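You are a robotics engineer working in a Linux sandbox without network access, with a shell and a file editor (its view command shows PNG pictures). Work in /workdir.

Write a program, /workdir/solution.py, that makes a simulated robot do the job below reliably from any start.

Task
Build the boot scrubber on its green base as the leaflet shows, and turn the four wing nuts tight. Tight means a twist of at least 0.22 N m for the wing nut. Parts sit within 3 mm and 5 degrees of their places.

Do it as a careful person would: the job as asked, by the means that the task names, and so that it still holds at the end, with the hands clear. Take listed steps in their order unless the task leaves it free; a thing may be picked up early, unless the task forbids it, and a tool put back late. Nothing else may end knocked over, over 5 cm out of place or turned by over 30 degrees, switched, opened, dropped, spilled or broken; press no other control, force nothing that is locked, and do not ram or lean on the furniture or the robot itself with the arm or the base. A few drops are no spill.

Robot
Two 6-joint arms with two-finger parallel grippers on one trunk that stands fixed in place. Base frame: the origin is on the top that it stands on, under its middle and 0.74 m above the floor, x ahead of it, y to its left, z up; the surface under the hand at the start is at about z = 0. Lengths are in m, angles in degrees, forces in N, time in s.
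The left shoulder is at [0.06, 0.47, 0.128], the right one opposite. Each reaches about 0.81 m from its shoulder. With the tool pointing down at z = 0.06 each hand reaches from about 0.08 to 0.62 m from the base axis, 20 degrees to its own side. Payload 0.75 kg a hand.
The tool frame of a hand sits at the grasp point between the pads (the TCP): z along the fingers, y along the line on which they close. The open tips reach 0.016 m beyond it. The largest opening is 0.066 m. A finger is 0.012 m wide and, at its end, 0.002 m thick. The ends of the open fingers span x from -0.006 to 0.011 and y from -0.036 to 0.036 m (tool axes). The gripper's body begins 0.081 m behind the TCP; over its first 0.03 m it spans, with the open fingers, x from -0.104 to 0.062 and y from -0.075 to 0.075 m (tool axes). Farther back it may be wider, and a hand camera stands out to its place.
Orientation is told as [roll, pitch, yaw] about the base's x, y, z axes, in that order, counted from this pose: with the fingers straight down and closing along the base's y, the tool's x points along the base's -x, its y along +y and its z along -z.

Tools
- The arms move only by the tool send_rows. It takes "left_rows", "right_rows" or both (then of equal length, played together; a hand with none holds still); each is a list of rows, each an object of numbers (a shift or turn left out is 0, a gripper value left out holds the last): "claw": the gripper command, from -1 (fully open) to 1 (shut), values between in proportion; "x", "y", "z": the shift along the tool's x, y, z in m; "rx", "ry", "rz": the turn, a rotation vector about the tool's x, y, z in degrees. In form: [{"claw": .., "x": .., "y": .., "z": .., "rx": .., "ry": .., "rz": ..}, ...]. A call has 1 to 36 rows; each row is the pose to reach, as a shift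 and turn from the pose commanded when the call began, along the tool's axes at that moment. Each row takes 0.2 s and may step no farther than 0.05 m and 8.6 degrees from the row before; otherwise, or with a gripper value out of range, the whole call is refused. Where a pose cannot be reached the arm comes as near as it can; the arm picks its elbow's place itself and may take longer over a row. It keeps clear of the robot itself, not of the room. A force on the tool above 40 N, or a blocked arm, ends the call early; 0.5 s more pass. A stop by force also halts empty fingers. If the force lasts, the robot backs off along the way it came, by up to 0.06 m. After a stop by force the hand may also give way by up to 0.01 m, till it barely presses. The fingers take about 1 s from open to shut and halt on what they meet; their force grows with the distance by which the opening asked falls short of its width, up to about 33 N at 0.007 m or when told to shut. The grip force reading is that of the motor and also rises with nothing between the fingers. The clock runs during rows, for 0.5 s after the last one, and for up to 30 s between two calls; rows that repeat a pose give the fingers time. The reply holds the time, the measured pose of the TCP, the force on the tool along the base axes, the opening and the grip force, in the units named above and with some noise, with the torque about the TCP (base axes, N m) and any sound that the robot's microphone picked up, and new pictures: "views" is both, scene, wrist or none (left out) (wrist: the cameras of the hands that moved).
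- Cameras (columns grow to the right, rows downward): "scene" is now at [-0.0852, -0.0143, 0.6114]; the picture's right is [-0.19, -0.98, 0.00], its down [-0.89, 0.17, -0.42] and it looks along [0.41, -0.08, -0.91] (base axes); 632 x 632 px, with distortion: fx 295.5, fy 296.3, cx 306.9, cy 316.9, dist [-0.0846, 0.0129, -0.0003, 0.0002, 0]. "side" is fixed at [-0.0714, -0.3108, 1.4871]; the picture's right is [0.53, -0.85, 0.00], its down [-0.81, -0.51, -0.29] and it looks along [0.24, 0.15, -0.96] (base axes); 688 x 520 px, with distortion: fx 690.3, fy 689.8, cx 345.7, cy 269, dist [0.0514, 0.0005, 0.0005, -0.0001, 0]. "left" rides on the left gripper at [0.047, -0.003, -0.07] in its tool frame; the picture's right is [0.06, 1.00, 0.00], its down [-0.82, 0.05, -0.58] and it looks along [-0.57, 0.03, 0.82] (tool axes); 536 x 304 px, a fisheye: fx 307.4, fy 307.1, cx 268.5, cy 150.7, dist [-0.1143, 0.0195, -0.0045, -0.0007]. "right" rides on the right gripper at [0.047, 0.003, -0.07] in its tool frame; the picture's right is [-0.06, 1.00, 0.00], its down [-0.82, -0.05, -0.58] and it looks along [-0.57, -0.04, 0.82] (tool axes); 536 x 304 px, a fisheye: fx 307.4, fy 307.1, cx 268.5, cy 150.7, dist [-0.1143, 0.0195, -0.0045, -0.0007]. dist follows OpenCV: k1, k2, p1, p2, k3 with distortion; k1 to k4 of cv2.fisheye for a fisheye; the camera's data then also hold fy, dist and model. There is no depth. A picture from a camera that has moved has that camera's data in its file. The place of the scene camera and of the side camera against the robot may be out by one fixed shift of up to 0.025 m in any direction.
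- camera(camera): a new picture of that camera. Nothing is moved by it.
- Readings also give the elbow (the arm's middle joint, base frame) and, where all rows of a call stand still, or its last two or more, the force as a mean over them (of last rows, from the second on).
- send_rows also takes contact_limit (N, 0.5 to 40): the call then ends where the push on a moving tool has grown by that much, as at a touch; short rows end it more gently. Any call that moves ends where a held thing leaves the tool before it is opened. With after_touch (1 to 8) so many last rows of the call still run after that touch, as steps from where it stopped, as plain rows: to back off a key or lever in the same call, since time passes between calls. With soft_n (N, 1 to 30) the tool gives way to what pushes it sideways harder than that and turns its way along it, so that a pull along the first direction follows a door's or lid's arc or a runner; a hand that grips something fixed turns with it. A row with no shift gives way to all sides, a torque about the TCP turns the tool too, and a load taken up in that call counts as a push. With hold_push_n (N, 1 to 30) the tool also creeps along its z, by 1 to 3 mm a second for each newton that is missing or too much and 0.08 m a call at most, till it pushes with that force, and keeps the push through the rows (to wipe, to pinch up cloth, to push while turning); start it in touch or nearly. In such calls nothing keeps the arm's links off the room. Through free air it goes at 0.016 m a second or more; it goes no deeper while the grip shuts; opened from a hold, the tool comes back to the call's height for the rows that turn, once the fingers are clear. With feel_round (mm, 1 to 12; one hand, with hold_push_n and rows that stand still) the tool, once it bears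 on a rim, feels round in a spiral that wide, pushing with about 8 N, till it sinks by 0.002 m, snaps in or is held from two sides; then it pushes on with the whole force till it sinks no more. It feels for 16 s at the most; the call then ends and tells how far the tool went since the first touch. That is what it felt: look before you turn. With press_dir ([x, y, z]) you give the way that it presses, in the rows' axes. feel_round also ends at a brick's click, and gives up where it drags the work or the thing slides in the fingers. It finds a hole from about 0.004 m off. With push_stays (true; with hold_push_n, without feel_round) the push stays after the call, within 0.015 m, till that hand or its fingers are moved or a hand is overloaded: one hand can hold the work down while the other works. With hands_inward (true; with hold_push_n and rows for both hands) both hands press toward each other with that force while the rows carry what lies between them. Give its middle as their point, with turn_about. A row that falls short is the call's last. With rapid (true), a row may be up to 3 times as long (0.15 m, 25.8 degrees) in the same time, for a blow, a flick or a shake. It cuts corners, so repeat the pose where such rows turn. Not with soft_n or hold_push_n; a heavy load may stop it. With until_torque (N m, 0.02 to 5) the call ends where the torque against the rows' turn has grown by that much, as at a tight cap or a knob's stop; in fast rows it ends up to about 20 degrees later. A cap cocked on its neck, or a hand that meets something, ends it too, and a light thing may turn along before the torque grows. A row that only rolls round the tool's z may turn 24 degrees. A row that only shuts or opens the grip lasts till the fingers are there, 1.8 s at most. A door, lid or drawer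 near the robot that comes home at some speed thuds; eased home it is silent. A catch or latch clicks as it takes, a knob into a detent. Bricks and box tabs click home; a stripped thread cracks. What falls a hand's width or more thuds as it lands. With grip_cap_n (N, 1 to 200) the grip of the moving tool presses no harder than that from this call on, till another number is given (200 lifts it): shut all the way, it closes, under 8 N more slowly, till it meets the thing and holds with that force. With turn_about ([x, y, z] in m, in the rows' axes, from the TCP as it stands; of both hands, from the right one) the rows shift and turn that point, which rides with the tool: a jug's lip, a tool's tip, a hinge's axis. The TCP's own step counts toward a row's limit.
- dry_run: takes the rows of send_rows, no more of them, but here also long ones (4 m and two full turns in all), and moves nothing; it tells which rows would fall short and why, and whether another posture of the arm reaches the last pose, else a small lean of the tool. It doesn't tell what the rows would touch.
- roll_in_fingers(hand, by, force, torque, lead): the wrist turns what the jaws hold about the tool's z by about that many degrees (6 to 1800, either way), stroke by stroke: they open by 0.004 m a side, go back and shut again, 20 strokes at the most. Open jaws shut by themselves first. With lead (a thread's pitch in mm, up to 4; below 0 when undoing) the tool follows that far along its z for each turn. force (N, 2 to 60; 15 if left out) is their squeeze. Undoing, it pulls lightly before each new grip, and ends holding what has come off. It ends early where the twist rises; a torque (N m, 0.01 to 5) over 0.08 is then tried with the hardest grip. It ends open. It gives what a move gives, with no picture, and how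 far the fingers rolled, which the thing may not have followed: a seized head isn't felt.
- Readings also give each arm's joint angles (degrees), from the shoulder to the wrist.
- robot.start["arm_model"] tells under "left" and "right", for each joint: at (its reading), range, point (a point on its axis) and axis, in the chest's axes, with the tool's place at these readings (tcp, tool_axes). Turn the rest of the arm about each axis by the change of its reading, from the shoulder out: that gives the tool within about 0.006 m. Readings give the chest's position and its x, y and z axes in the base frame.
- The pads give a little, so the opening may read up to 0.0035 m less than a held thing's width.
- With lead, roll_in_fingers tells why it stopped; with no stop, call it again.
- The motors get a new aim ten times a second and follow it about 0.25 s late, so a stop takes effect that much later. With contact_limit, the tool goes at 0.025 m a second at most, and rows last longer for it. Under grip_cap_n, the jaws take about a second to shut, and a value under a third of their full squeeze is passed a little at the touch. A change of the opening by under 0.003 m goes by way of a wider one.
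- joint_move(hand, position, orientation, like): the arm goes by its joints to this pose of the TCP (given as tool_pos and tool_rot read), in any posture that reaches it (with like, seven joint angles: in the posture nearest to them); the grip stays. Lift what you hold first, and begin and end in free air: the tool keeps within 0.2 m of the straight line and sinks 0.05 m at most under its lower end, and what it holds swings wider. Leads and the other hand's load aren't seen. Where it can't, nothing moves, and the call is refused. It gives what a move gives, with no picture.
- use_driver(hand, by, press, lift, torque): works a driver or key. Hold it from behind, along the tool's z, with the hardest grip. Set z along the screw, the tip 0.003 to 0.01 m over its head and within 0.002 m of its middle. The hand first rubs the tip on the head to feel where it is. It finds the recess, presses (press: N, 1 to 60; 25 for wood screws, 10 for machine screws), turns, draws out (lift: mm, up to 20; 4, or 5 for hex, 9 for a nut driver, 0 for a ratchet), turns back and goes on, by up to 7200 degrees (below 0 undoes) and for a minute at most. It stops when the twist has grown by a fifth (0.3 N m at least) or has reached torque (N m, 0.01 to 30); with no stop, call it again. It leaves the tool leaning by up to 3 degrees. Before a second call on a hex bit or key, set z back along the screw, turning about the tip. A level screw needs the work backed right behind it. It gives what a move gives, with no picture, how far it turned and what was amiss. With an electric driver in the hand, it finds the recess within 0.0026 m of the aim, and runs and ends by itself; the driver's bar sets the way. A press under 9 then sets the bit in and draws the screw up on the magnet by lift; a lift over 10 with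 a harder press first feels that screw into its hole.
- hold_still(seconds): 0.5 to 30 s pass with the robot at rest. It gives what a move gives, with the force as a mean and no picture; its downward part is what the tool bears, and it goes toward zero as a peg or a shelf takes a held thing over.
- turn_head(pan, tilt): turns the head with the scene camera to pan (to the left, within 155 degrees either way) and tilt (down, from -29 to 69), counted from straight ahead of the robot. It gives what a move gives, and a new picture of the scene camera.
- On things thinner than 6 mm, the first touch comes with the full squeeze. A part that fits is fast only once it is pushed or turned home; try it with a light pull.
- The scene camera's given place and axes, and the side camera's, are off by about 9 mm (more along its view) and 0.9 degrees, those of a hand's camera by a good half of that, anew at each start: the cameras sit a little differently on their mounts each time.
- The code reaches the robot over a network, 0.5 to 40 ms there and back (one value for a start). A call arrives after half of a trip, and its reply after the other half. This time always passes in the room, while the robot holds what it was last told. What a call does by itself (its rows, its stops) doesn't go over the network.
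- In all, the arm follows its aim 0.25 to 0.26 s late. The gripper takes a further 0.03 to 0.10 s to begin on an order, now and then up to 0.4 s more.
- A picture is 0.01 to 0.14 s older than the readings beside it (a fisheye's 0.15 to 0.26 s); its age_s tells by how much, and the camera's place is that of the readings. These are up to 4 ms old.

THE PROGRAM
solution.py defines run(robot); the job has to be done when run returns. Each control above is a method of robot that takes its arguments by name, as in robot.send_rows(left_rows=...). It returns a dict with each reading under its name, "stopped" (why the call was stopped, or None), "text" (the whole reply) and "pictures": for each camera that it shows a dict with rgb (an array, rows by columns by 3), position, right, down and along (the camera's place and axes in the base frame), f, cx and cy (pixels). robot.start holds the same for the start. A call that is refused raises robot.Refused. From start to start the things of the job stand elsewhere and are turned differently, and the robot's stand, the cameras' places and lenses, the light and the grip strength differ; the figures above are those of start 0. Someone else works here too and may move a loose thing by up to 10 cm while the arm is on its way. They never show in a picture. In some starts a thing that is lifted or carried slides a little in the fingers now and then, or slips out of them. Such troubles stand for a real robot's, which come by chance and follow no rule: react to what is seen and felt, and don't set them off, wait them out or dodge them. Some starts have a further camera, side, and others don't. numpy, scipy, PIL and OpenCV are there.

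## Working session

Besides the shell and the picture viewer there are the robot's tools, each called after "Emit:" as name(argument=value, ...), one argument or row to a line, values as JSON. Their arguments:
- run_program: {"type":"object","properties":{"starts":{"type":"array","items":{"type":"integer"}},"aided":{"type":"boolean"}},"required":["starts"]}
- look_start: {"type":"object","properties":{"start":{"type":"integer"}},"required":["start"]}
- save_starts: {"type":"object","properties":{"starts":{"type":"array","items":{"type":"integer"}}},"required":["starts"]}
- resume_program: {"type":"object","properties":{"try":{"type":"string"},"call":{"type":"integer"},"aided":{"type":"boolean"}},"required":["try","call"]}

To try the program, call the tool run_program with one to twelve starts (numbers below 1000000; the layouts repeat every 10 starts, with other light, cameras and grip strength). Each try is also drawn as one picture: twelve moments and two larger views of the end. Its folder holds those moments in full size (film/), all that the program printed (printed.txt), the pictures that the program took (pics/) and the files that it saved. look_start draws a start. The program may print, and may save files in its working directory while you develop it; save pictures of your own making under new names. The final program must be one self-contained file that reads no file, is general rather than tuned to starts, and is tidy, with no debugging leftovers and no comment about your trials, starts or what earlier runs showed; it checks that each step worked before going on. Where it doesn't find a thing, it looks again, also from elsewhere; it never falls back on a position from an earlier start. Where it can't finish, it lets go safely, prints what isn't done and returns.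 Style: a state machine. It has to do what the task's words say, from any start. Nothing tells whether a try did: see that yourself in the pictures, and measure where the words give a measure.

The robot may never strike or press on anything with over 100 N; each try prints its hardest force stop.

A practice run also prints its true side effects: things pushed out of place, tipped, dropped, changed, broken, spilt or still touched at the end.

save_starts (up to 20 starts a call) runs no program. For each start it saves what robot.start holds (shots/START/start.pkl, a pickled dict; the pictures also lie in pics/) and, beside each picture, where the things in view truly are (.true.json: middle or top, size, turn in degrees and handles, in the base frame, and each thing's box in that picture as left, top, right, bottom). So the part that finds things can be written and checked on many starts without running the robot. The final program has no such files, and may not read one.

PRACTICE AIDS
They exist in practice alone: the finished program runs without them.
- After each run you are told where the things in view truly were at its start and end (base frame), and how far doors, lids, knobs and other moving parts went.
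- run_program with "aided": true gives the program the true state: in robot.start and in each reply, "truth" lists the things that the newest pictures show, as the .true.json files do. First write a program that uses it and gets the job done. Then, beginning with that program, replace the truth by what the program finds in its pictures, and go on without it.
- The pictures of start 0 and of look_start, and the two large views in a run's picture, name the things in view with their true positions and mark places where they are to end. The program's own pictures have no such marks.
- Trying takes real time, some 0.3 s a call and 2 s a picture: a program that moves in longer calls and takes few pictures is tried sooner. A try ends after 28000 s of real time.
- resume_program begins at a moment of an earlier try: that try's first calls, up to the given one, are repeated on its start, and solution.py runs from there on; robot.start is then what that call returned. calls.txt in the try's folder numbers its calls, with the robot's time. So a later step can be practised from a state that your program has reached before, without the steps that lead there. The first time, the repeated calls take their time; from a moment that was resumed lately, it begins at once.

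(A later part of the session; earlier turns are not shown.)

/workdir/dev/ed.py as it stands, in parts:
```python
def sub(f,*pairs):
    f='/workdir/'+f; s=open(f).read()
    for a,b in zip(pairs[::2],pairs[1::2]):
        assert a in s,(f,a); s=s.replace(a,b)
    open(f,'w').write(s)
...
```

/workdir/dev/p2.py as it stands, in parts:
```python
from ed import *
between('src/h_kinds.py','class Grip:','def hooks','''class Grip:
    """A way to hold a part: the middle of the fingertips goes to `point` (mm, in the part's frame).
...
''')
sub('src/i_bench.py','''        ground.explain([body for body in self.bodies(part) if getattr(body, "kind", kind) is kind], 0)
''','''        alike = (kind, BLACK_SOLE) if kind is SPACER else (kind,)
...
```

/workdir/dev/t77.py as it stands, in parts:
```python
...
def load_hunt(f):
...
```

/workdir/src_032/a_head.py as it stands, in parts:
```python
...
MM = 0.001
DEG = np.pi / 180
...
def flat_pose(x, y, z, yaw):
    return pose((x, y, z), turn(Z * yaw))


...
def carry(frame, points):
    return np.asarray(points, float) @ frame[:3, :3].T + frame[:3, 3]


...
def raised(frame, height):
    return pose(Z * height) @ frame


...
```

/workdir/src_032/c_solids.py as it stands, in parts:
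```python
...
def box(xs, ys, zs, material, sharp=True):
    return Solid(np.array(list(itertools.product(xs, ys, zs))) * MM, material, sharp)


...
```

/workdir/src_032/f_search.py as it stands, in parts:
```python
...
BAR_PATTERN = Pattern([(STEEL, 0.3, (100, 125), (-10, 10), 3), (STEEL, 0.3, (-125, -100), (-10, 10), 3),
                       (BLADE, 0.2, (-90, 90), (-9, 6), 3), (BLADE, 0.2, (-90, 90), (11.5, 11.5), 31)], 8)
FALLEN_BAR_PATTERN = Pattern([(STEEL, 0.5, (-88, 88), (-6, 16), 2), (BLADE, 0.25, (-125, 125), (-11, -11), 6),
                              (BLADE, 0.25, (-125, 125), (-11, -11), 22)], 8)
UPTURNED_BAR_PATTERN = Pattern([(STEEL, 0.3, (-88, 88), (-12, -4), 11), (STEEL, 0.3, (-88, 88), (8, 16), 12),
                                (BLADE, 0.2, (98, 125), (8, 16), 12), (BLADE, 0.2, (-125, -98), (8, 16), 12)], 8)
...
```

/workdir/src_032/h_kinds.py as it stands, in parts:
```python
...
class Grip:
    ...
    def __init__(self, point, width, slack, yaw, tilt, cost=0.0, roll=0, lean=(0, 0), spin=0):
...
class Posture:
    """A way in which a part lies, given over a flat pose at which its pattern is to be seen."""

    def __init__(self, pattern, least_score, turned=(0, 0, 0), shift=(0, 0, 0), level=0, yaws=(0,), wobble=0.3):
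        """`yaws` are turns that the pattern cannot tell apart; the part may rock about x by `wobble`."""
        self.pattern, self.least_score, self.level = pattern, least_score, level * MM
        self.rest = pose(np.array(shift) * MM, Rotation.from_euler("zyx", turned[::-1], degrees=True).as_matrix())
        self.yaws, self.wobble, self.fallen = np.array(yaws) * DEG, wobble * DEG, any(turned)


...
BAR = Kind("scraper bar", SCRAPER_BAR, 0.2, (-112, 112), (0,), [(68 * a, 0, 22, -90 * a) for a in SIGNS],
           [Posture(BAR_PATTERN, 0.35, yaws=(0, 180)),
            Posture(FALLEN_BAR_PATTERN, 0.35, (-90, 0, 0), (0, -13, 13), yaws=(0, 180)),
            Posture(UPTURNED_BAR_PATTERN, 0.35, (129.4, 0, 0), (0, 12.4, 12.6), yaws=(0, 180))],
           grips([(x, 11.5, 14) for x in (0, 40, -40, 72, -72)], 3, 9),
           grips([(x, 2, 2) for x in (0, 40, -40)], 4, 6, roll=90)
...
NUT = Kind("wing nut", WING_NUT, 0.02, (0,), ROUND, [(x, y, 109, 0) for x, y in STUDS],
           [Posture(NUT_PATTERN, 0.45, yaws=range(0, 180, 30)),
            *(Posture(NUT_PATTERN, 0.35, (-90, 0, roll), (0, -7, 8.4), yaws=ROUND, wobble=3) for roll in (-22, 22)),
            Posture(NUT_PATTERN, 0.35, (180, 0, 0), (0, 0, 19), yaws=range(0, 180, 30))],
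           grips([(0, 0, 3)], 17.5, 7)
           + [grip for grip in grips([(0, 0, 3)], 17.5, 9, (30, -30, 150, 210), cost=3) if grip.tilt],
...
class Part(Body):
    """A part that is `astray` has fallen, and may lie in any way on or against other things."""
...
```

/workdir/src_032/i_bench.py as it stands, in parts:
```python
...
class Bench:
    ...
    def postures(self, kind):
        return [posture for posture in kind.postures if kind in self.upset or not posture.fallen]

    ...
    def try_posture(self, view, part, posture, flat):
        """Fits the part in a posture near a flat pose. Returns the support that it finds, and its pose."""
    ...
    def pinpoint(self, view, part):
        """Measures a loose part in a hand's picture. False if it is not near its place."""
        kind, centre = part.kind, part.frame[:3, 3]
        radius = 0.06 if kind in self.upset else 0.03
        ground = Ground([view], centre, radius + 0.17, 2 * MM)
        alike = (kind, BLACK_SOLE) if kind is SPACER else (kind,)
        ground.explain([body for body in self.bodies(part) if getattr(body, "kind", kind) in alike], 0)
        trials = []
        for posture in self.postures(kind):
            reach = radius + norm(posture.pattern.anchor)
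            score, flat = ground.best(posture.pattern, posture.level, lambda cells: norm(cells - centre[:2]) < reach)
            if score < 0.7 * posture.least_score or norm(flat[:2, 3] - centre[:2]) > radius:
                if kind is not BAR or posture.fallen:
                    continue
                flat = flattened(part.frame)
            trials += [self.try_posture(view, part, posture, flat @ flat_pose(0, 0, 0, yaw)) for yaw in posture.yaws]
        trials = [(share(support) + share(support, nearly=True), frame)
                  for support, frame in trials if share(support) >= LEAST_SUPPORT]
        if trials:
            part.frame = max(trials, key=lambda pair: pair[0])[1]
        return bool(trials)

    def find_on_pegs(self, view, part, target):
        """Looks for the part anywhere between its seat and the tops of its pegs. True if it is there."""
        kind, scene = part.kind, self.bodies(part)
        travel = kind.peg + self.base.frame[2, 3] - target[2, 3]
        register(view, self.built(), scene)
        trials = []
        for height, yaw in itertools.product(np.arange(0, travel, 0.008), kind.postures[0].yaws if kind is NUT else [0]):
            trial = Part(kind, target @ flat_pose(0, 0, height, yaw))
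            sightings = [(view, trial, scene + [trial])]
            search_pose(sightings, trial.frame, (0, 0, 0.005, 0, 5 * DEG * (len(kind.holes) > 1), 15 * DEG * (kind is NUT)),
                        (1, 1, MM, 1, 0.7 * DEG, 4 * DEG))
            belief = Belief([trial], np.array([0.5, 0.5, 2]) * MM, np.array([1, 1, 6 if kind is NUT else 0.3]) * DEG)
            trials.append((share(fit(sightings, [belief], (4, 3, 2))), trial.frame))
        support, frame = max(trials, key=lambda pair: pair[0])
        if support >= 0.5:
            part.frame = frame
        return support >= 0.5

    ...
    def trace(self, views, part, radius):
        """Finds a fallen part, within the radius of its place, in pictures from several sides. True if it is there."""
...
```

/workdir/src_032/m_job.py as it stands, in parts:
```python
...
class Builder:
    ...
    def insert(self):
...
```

View /workdir/v/a.jpg

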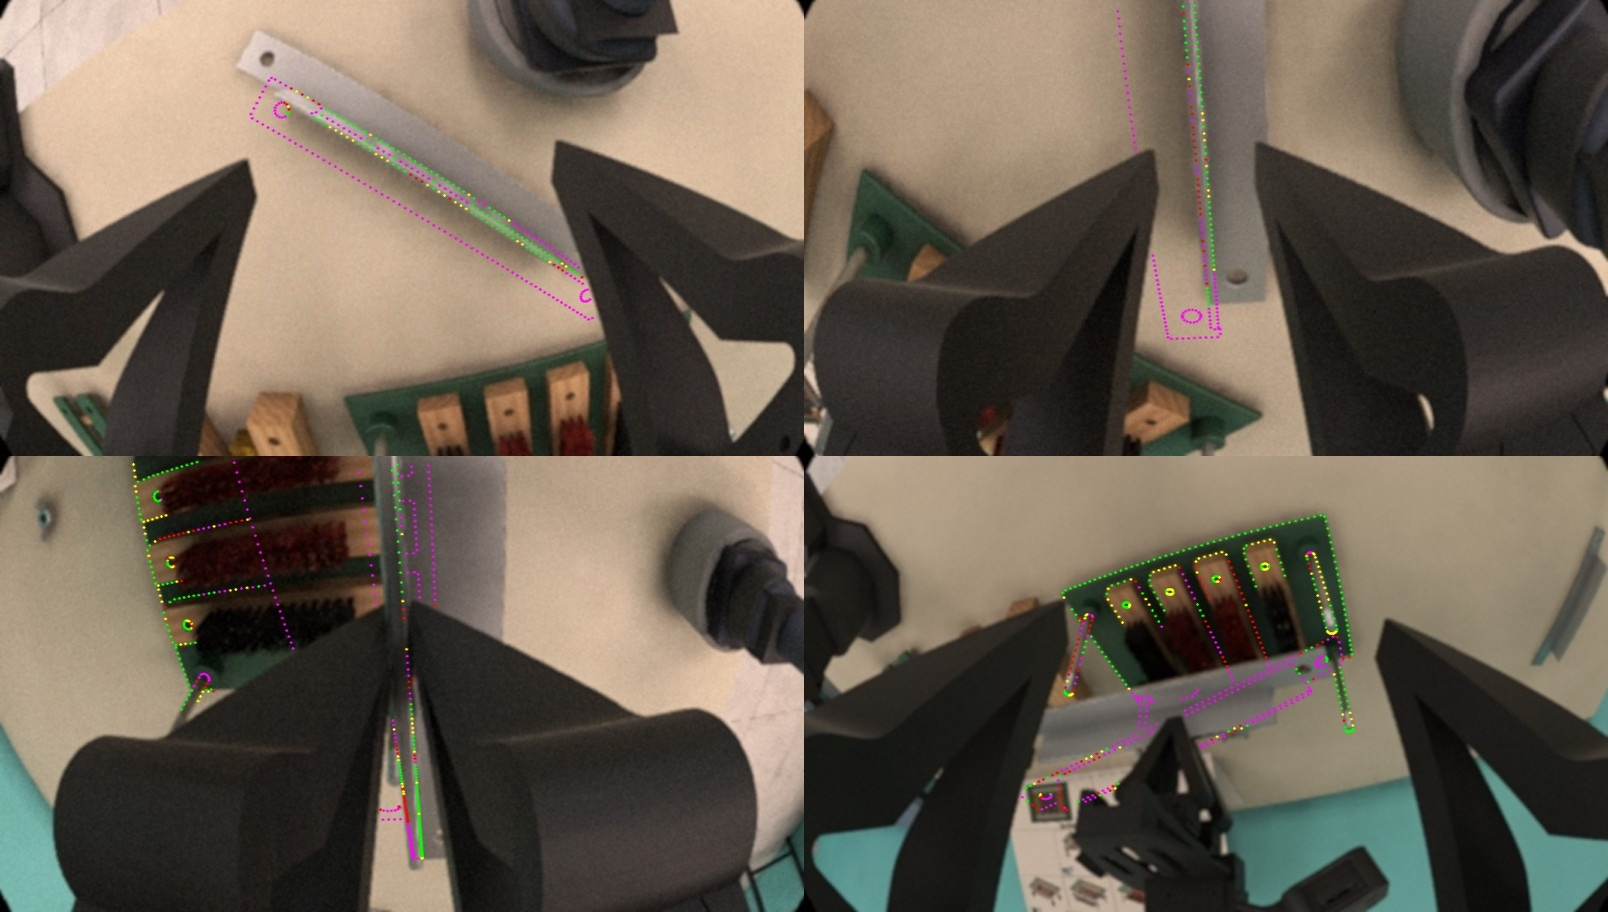

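```bash
cd /workdir; python3 - <<'E'
import sys; sys.path.insert(0,'dev')
from ed import *
sub('src/h_kinds.py','''    def __init__(self, pattern, least_score, turned=(0, 0, 0), shift=(0, 0, 0), level=0, yaws=(0,), wobble=0.3):
        """`yaws` are turns that the pattern cannot tell apart; the part may rock about x by `wobble`."""
''','''    def __init__(self, pattern, least_score, turned=(0, 0, 0), shift=(0, 0, 0), level=0, yaws=(0,), flips=(), wobble=0.3):
        """The pattern cannot tell apart turns by `yaws`, nor half turns about the y values in `flips`.

        The part may rock about x by `wobble`."""
''','''        self.yaws, self.wobble, self.fallen = np.array(yaws) * DEG, wobble * DEG, any(turned)
''','''        self.twins = [flat_pose(0, 0, 0, yaw * DEG) for yaw in yaws] + [flat_pose(0, 2 * y * MM, 0, np.pi) for y in flips]
        self.wobble, self.fallen = wobble * DEG, any(turned)
''','''           [Posture(BAR_PATTERN, 0.35, yaws=(0, 180)),
            Posture(FALLEN_BAR_PATTERN, 0.35, (-90, 0, 0), (0, -13, 13), yaws=(0, 180)),
            Posture(UPTURNED_BAR_PATTERN, 0.35, (129.4, 0, 0), (0, 12.4, 12.6), yaws=(0, 180))],
''','''           [Posture(BAR_PATTERN, 0.35, flips=(0, 11.5)),
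            Posture(FALLEN_BAR_PATTERN, 0.35, (-90, 0, 0), (0, -13, 13), flips=(0,)),
            Posture(UPTURNED_BAR_PATTERN, 0.35, (129.4, 0, 0), (0, 12.4, 12.6), flips=(0,))],
''')
sub('src/i_bench.py','''            trials += [self.try_posture(view, part, posture, flat @ flat_pose(0, 0, 0, yaw)) for yaw in posture.yaws]
''','''            trials += [self.try_posture(view, part, posture, flat @ twin) for twin in posture.twins]
''','''        for height, yaw in itertools.product(np.arange(0, travel, 0.008), kind.postures[0].yaws if kind is NUT else [0]):
            trial = Part(kind, target @ flat_pose(0, 0, height, yaw))
''','''        for height, twin in itertools.product(np.arange(0, travel, 0.008), kind.postures[0].twins[:6 if kind is NUT else 1]):
            trial = Part(kind, raised(target @ twin, height))
''')
E
grep -n "yaws" src/*.py | cut -c1-140; cat dev/t72.py; cat > dev/t83.py <<'E'
from t77 import *
if __name__=='__main__':
    fs=[f for r in ('024','031','032') for f in sorted(glob.glob('/workdir/runs/%s*/hunt_*.pkl'%r))]
    out=[]
    for f in [f for f in fs if pickle.load(open(f,'rb'))['part'][0] in ('spacer tube','wing nut')][int(sys.argv[1])::2]:
        B,V,p,r=load_hunt(f); S=[]; box={}
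        if len(V)<2: continue
        def tr(fr,ev,arg):
            if ev=='return' and fr.f_code.co_name=='trace': box.update(fr.f_locals)
            if ev=='return' and fr.f_code.co_name=='fit' and fr.f_back.f_code.co_name=='weigh': S.append(arg.sum(0))
            if ev=='return' and fr.f_code.co_name=='weigh': S[-1]=np.r_[S[-1],fr.f_locals['score'],fr.f_locals['off_contact']*1e3]
        sys.setprofile(tr); ok=B.trace(V,p,r); sys.setprofile(None)
        T=box['trials']; i=int(np.argmax([t[0] for t in T])); c=carry(T[i][1],p.solids[0].middle)
        print(f.split('/')[-2],re.findall(r'hunt_(\d+)',f)[0],p.kind.name[:6],len(V),'%.2f'%T[i][0],'flat' if i>5 else 'free',(c*1e3).round(),'sup %.0f/%.0f score %.2f off %.0f'%tuple(S[i][[0,1,3,4]]),flush=True)
E
cd dev; (timeout 570 python3 t83.py 0 > /tmp/a0.txt 2>&1 &  timeout 570 python3 t83.py 1 > /tmp/a1.txt 2>&1; wait); sort /tmp/a0.txt /tmp/a1.txt
```

```text
src/f_search.py:74:    def best(self, pattern, level=0.0, allowed=on_table, yaws=None):
src/f_search.py:82:        if yaws is None:
src/f_search.py:83:            yaws = np.arange(0, pattern.period, pattern.yaw_step)
src/f_search.py:85:        for yaw in yaws if len(seeds) else ():
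src/h_kinds.py:28:def grips(points, width, slack, yaws=(0, 180), roll=0, cost=0):
src/h_kinds.py:30:            for rank, point in enumerate(points) for yaw in yaws
src/h_kinds.py:43:    def __init__(self, pattern, least_score, turned=(0, 0, 0), shift=(0, 0, 0), level=0, yaws=(0,), flips=(), wobble=0.3):
src/h_kinds.py:44:        """The pattern cannot tell apart turns by `yaws`, nor half turns about the y values in `flips`.
src/h_kinds.py:49:        self.twins = [flat_pose(0, 0, 0, yaw * DEG) for yaw in yaws] + [flat_pose(0, 2 * y * MM, 0, np.pi) for y in flips]
src/h_kinds.py:55:        """`turns` are the yaws that a seat allows; seats are (x, y, z, yaw) on the base.
src/h_kinds.py:95:               Posture(FALLEN_SPACER_PATTERN, 0.3, (0, 90, 0), (-17.5, 0, 10.9), yaws=range(0, 180, 30))],
src/h_kinds.py:111:           [Posture(NUT_PATTERN, 0.45, yaws=range(0, 180, 30)),
src/h_kinds.py:112:            *(Posture(NUT_PATTERN, 0.35, (-90, 0, roll), (0, -7, 8.4), yaws=ROUND, wobble=3) for roll in (-22, 22)),
src/h_kinds.py:113:            Posture(NUT_PATTERN, 0.35, (180, 0, 0), (0, 0, 19), yaws=range(0, 180, 30))],
src/i_bench.py:83:        score, frame = Ground(views).best(LEAFLET_PATTERN, yaws=np.arange(-44, 45, 2) * DEG)
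src/j_cell.py:277:        yaws = yaw_of(base.frame) + np.arange(-16, 17, 1) * DEG
src/j_cell.py:278:        score, frame = Ground([view], base.frame[:3, 3], 0.35).best(BASE_PATTERN, FEET, yaws=yaws)
from rec import *
for d in sorted(glob.glob('/workdir/runs/02[289]_start*')):
    run=os.path.basename(d); out=[]; want=None; L=list(loglines(run))
    for i,(c,t,s) in enumerate(L):
        if s.startswith('== inspect'): want=nums(s.split(' at ')[1])[:3+1] if 'scraper' in s else None
        if want and s.startswith('  pinpoint True'):
            b=builder_at(run,c); v,arm=view_at(b,run,c); parts=b.bench.loose(BAR)
            if not parts: continue
            p=min(parts,key=lambda p:norm(p.frame[:2,3]*1e3-want[:2])); p.frame=flat_pose(*np.array(want[:2])*MM,0,want[3]*DEG); r=b.bench.pinpoint(v,p)
            n=nums(s); old=flat_pose(*np.array(n[:2])*MM,0,n[3]*DEG); g=gap(inverse(old)@p.frame,pose())
            out.append('%d pin %s %.1f %.1f %.0f'%(c,'' if r else 'FAIL',g[0]*1e3,g[1]*1e3,g[5]/DEG))
            nxt=[(c2,s2) for c2,_,s2 in L[i+1:i+12] if s2.startswith('  still_there')]
            if nxt:
                v,arm=view_at(b,run,nxt[0][0],0.021); f=p.frame; r=b.bench.still_there(v,p); g=gap(inverse(f)@p.frame,pose())
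                out[-1]+=' st %s%s %.1f'%('' if r else 'FAIL','' if 'True' in nxt[0][1] else '(wasF)',g[0]*1e3)
    print(run[-2:],' | '.join(out),flush=True)
024_start61 324 spacer 4 0.96 flat [232. -33.  20.] sup 37/81 score 0.80 off 0
024_start63 1201 wing n 3 0.57 free [ 584. -125.   30.] sup 29/65 score 0.35 off 1
024_start63 1215 wing n 3 0.30 free [244. 153.  54.] sup 10/47 score 0.21 off 0
024_start63 1350 wing n 2 0.60 free [510. 293. 117.] sup 20/78 score 0.75 off 1
024_start63 1411 wing n 2 0.62 free [515. 294. 105.] sup 23/66 score 0.58 off 0
024_start63 1418 wing n 2 0.65 flat [607.   6.  13.] sup 7/15 score 0.27 off 0
024_start63 1425 wing n 2 -0.23 free [600. 194. 109.] sup 7/21 score 0.29 off 27
024_start63 1432 wing n 2 0.78 free [341. 110. 120.] sup 32/77 score 0.75 off 0
024_start63 1445 wing n 2 0.54 flat [394. 341.  13.] sup 15/43 score 0.20 off 0
024_start63 1459 wing n 2 0.70 free [523. 298. 111.] sup 26/68 score 0.68 off 0
024_start63 1531 wing n 2 -0.15 free [613. 193. 118.] sup 6/19 score 0.54 off 27
024_start63 1537 wing n 2 0.65 free [520. 305. 113.] sup 23/62 score 0.67 off 2
024_start63 1544 wing n 2 0.72 free [401. 128.  52.] sup 20/43 score 0.57 off 0
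024_start63 1560 wing n 2 0.42 flat [410. 307.   8.] sup 6/23 score 0.15 off 0
024_start63 1630 wing n 2 0.72 free [518. 291.  99.] sup 19/48 score 0.69 off 0
024_start63 1648 wing n 2 0.59 free [505. 303. 115.] sup 20/88 score 0.74 off 0
024_start63 1667 wing n 2 0.59 free [511. 287. 114.] sup 18/68 score 0.66 off 0
024_start63 1738 wing n 2 0.13 free [591.  38.  48.] sup 1/17 score 0.56 off 8
024_start63 1751 wing n 2 0.40 free [361. 299.  55.] sup 11/28 score 0.13 off 0
024_start63 1764 wing n 2 -0.32 free [604. 186. 110.] sup 4/20 score 0.40 off 27
024_start66 507 spacer 3 0.94 free [269.  -8.   9.] sup 27/35 score 0.47 off 0
024_start67 554 spacer 3 1.07 free [377. 199.  45.] sup 43/58 score 0.72 off 0
024_start69 1027 wing n 2 0.46 free [ 549. -336.   54.] sup 16/63 score 0.44 off 0
024_start69 359 spacer 3 0.77 free [294.  94.  58.] sup 22/48 score 0.66 off 0
024_start69 379 spacer 3 0.87 free [292.  96.  63.] sup 28/47 score 0.64 off 0
024_start69 546 spacer 4 0.41 free [248.  81.  48.] sup 19/70 score 0.32 off 0
031_start1000 637 spacer 2 0.95 flat [ 279. -271.   26.] sup 26/53 score 0.73 off 0
031_start1002 401 spacer 3 1.18 free [458. -54.   9.] sup 45/49 score 0.63 off 0
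031_start1002 437 spacer 3 1.15 free [456. -55.   7.] sup 60/70 score 0.77 off 2
031_start1002 824 wing n 3 -0.26 free [ 520. -331.  103.] sup 10/52 score 0.47 off 27
031_start1003 427 spacer 3 0.76 free [252. 196.  39.] sup 15/44 score 0.88 off 0
031_start1003 502 spacer 2 0.94 free [270. 197.  37.] sup 17/32 score 0.91 off 0
031_start1005 398 spacer 4 0.95 flat [303. 155.  20.] sup 40/76 score 0.66 off 0
031_start1006 329 spacer 4 1.14 flat [270.  -3.  11.] sup 42/57 score 0.63 off 0
031_start1012 540 spacer 3 1.25 flat [ 372. -269.   11.] sup 46/56 score 0.71 off 0
031_start1015 358 spacer 4 1.03 flat [328. -98.  17.] sup 41/60 score 0.51 off 0
031_start1015 381 spacer 3 1.03 flat [329. -98.  17.] sup 39/57 score 0.54 off 0
031_start1015 409 spacer 4 1.12 flat [329. -98.  17.] sup 54/77 score 0.65 off 0
031_start1015 435 spacer 3 1.07 flat [329. -98.  17.] sup 42/60 score 0.55 off 0
032_start1020 477 spacer 2 1.40 flat [ 461. -231.   11.] sup 34/34 score 0.71 off 0
032_start1020 529 spacer 2 0.72 free [ 390. -262.  132.] sup 28/67 score 0.71 off 2
032_start1020 555 spacer 2 1.06 free [ 384. -261.   47.] sup 37/41 score 0.65 off 5
032_start1021 424 spacer 3 0.82 flat [184. 116.  20.] sup 14/17 score 0.27 off 5
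032_start1021 451 spacer 4 0.49 free [187. 126.  36.] sup 23/59 score 0.33 off 1
032_start1021 485 spacer 4 0.38 free [207. 126.  56.] sup 7/29 score 0.30 off 0
032_start1021 521 spacer 3 1.37 flat [ 448. -129.   11.] sup 56/61 score 0.74 off 0
032_start1021 604 wing n 4 1.18 flat [237.   1.  17.] sup 67/90 score 0.68 off 0
032_start1022 517 spacer 3 1.21 free [ 502. -135.    9.] sup 41/44 score 0.66 off 0
032_start1025 403 spacer 3 1.29 flat [434. 119.  17.] sup 55/65 score 0.71 off 0
032_start1025 432 spacer 2 0.91 flat [354. 102.  20.] sup 11/16 score 0.45 off 1
032_start1026 477 spacer 3 0.31 free [241. 113. 105.] sup 8/36 score 0.30 off 1
032_start1026 529 spacer 2 0.81 free [389. 265. 134.] sup 36/68 score 0.80 off 4
032_start1026 604 spacer 4 0.34 free [232. 151. 147.] sup 13/59 score 0.34 off 1
032_start1027 564 spacer 4 0.92 flat [290. -14.  26.] sup 39/93 score 0.78 off 0
032_start1027 598 spacer 3 0.54 free [343. 166.  71.] sup 13/47 score 0.57 off 0
032_start1027 635 spacer 4 0.80 flat [309. -16.  26.] sup 28/69 score 0.65 off 1
032_start1027 671 spacer 3 0.67 free [383. 158.  54.] sup 12/37 score 0.78 off 1
032_start1028 530 wing n 4 0.68 flat [ 436. -117.    8.] sup 26/95 score 0.59 off 0
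032_start1028 574 wing n 3 0.66 flat [ 432. -107.    8.] sup 19/70 score 0.55 off 0
032_start1028 622 wing n 3 0.61 flat [412. -70.  17.] sup 18/60 score 0.39 off 0
032_start1028 647 wing n 3 0.60 free [404. -68.  37.] sup 15/79 score 0.84 off 0
032_start1029 412 spacer 4 0.99 free [381. 256.   9.] sup 35/37 score 0.33 off 0
032_start1032 563 spacer 3 1.11 flat [ 469. -146.   11.] sup 43/58 score 0.55 off 0
032_start1032 632 spacer 3 1.26 flat [ 498. -318.   11.] sup 52/58 score 0.60 off 0
032_start1035 498 spacer 3 0.50 free [373.  64. 111.] sup 16/56 score 0.51 off 1
032_start1035 578 spacer 3 1.36 flat [297. 225.  11.] sup 70/76 score 0.69 off 0
032_start1035 630 spacer 3 1.43 flat [312. 214.  11.] sup 62/65 score 0.79 off 0
```

```bash
cd /workdir; for r in 024 028 029 031 032; do grep -hE "SETBACK.*slipped out|SETBACK.*was stopped" runs/${r}_start*/log.txt | sed -E 's/.*SETBACK //; s/Setback//' | sed "s/^/$r /"; done | sort | uniq -c; cat runs/030_start9*/printed.txt; for r in 024 028 029 031 032; do echo $r $(grep -h "== bring" runs/${r}_start*/log.txt | wc -l); done; grep -E "left the tool" runs/0{24,28,29,31,32}_start*/log.txt | cut -c1-110
```

```text
      1 024 grasp ('the black sole brush has slipped out') 
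      1 024 grasp ('the side brush has slipped out') 
      1 024 insert ('the wing nut has slipped out') 
      1 028 grasp ('the black sole brush has slipped out') 
      1 031 grasp ('the cover strip has slipped out') 
      1 031 grasp ('the red sole brush has slipped out') 
      2 031 grasp ('the scraper bar has slipped out') 
      2 031 grasp ('the side brush has slipped out') 
      1 031 lay_down ('the left arm was stopped on its way') 
      1 032 grasp ('the cover strip has slipped out') 
      1 032 grasp ('the red sole brush has slipped out') 
setback in grasp: the black sole brush has been moved
setback in bring: the black sole brush has slipped out
setback in search: no black sole brush is found that can be taken
setback in search: no black sole brush is found that can be taken
setback in search: no black sole brush is found that can be taken
setback in search: no black sole brush is found that can be taken
setback in search: no black sole brush is found that can be taken
setback in search: no black sole brush is found that can be taken
setback in search: no black sole brush is found that can be taken
setback in search: no black sole brush is found that can be taken
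not done: 1 x black sole brush, 2 x scraper bar, 4 x spacer tube, 2 x side brush, 2 x cover strip, 4 x wing nut
setback in grasp: the side brush has been moved
the boot scrubber is built and its wing nuts are tight
024 144
028 185
029 223
031 148
032 178
runs/024_start60/log.txt:[218 548 c30] !! send_rows stopped in row 11 (right hand): the held thing left the to
runs/024_start60/log.txt:[715 1628 c64] !! send_rows stopped in row 11 (right hand): the held thing left the t
runs/028_start79/log.txt:[97 220 c23] !! send_rows stopped in row 11 (left hand): the held thing left the tool
runs/031_start1004/log.txt:[269 640 c47] !! send_rows stopped in row 11 (left hand): the held thing left the t
runs/031_start1006/log.txt:[94 202 c13] !! send_rows stopped in row 11 (left hand): the held thing left the to
runs/031_start1006/log.txt:[606 1385 c96] !! send_rows stopped in row 10 (right hand): the held thing left the
runs/031_start1006/log.txt:[696 1660 c114] !! send_rows stopped in row 11 (right hand): the held thing left th
runs/031_start1006/log.txt:[808 1926 c136] !! send_rows stopped in row 19 (left hand): the held thing left the
runs/031_start1008/log.txt:[439 1131 c73] !! send_rows stopped in row 4 (right hand): the held thing left the 
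runs/031_start1008/log.txt:[477 1255 c84] !! send_rows stopped in row 5 (right hand): the held thing left the 
runs/031_start1008/log.txt:[504 1334 c89] !! send_rows stopped in row 5 (right hand): the held thing left the 
runs/031_start1008/log.txt:[527 1397 c94] !! send_rows stopped in row 5 (right hand): the held thing left the 
runs/031_start1008/log.txt:[550 1460 c99] !! send_rows stopped in row 4 (right hand): the held thing left the 
runs/031_start1008/log.txt:[573 1522 c105] !! send_rows stopped in row 5 (right hand): the held thing left the
runs/031_start1012/log.txt:[734 1825 c123] !! send_rows stopped in row 11 (right hand): the held thing left th
runs/032_start1023/log.txt:[202 438 c35] !! send_rows stopped in row 11 (right hand): the held thing left the 
```

```bash
cd /workdir; for d in runs/028_start* runs/029_start*; do echo "${d##*/}: $(grep -v '^t ' $d/printed.txt | sed 's/setback in //; s/the boot scrubber is built and its wing nuts are tight/OK/' | uniq -c | sed -E 's/ +1 //; s/ +/ /' | tr '\n' ';' | cut -c1-330)"; done
```

```text
028_start70: OK;
028_start71: grasp: the black sole brush has been moved;OK;
028_start72: grasp: the red sole brush has been moved;run_down: the fingers did not close on the wing nut;OK;
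028_start73:  2 grasp: the red sole brush has been moved;OK;
028_start74: grasp: a pose is out of reach; 5 lower: the base is not where it was;align: the cover strip does not go on; 3 lower: the base is not where it was; 5 review: the base is lost;not done: 1 x cover strip, 4 x wing nut;
028_start75: OK;
028_start76: grasp: the red sole brush has been moved;OK;
028_start77: insert: a pose is out of reach; 2 run_down: the fingers did not close on the wing nut;OK;
028_start78: OK;
028_start79: grasp: the black sole brush has slipped out;grasp: the fingers did not close on the scraper bar;OK;
029_start80: grasp: the black sole brush has been moved;OK;
029_start81: align: the scraper bar has slid too far in the fingers;OK;
029_start82:  3 run_down: the fingers did not close on the wing nut;OK;
029_start83: OK;
029_start84: OK;
029_start85: OK;
029_start86: grasp: the black sole brush has been moved;OK;
029_start87: align: the scraper bar has slid too far in the fingers;search: no wing nut is found that can be taken;start_nut: cannot convert float NaN to integer; 2 insert: a pose is out of reach;OK;
029_start88: lower: the scraper bar stuck on its way down;run_down: the fingers did not close on the wing nut;OK;
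029_start89: grasp: the black sole brush has been moved;OK;
029_start90: align: the red sole brush is not seen in the fingers;OK;
029_start91: grasp: the fingers did not get down;OK;
```

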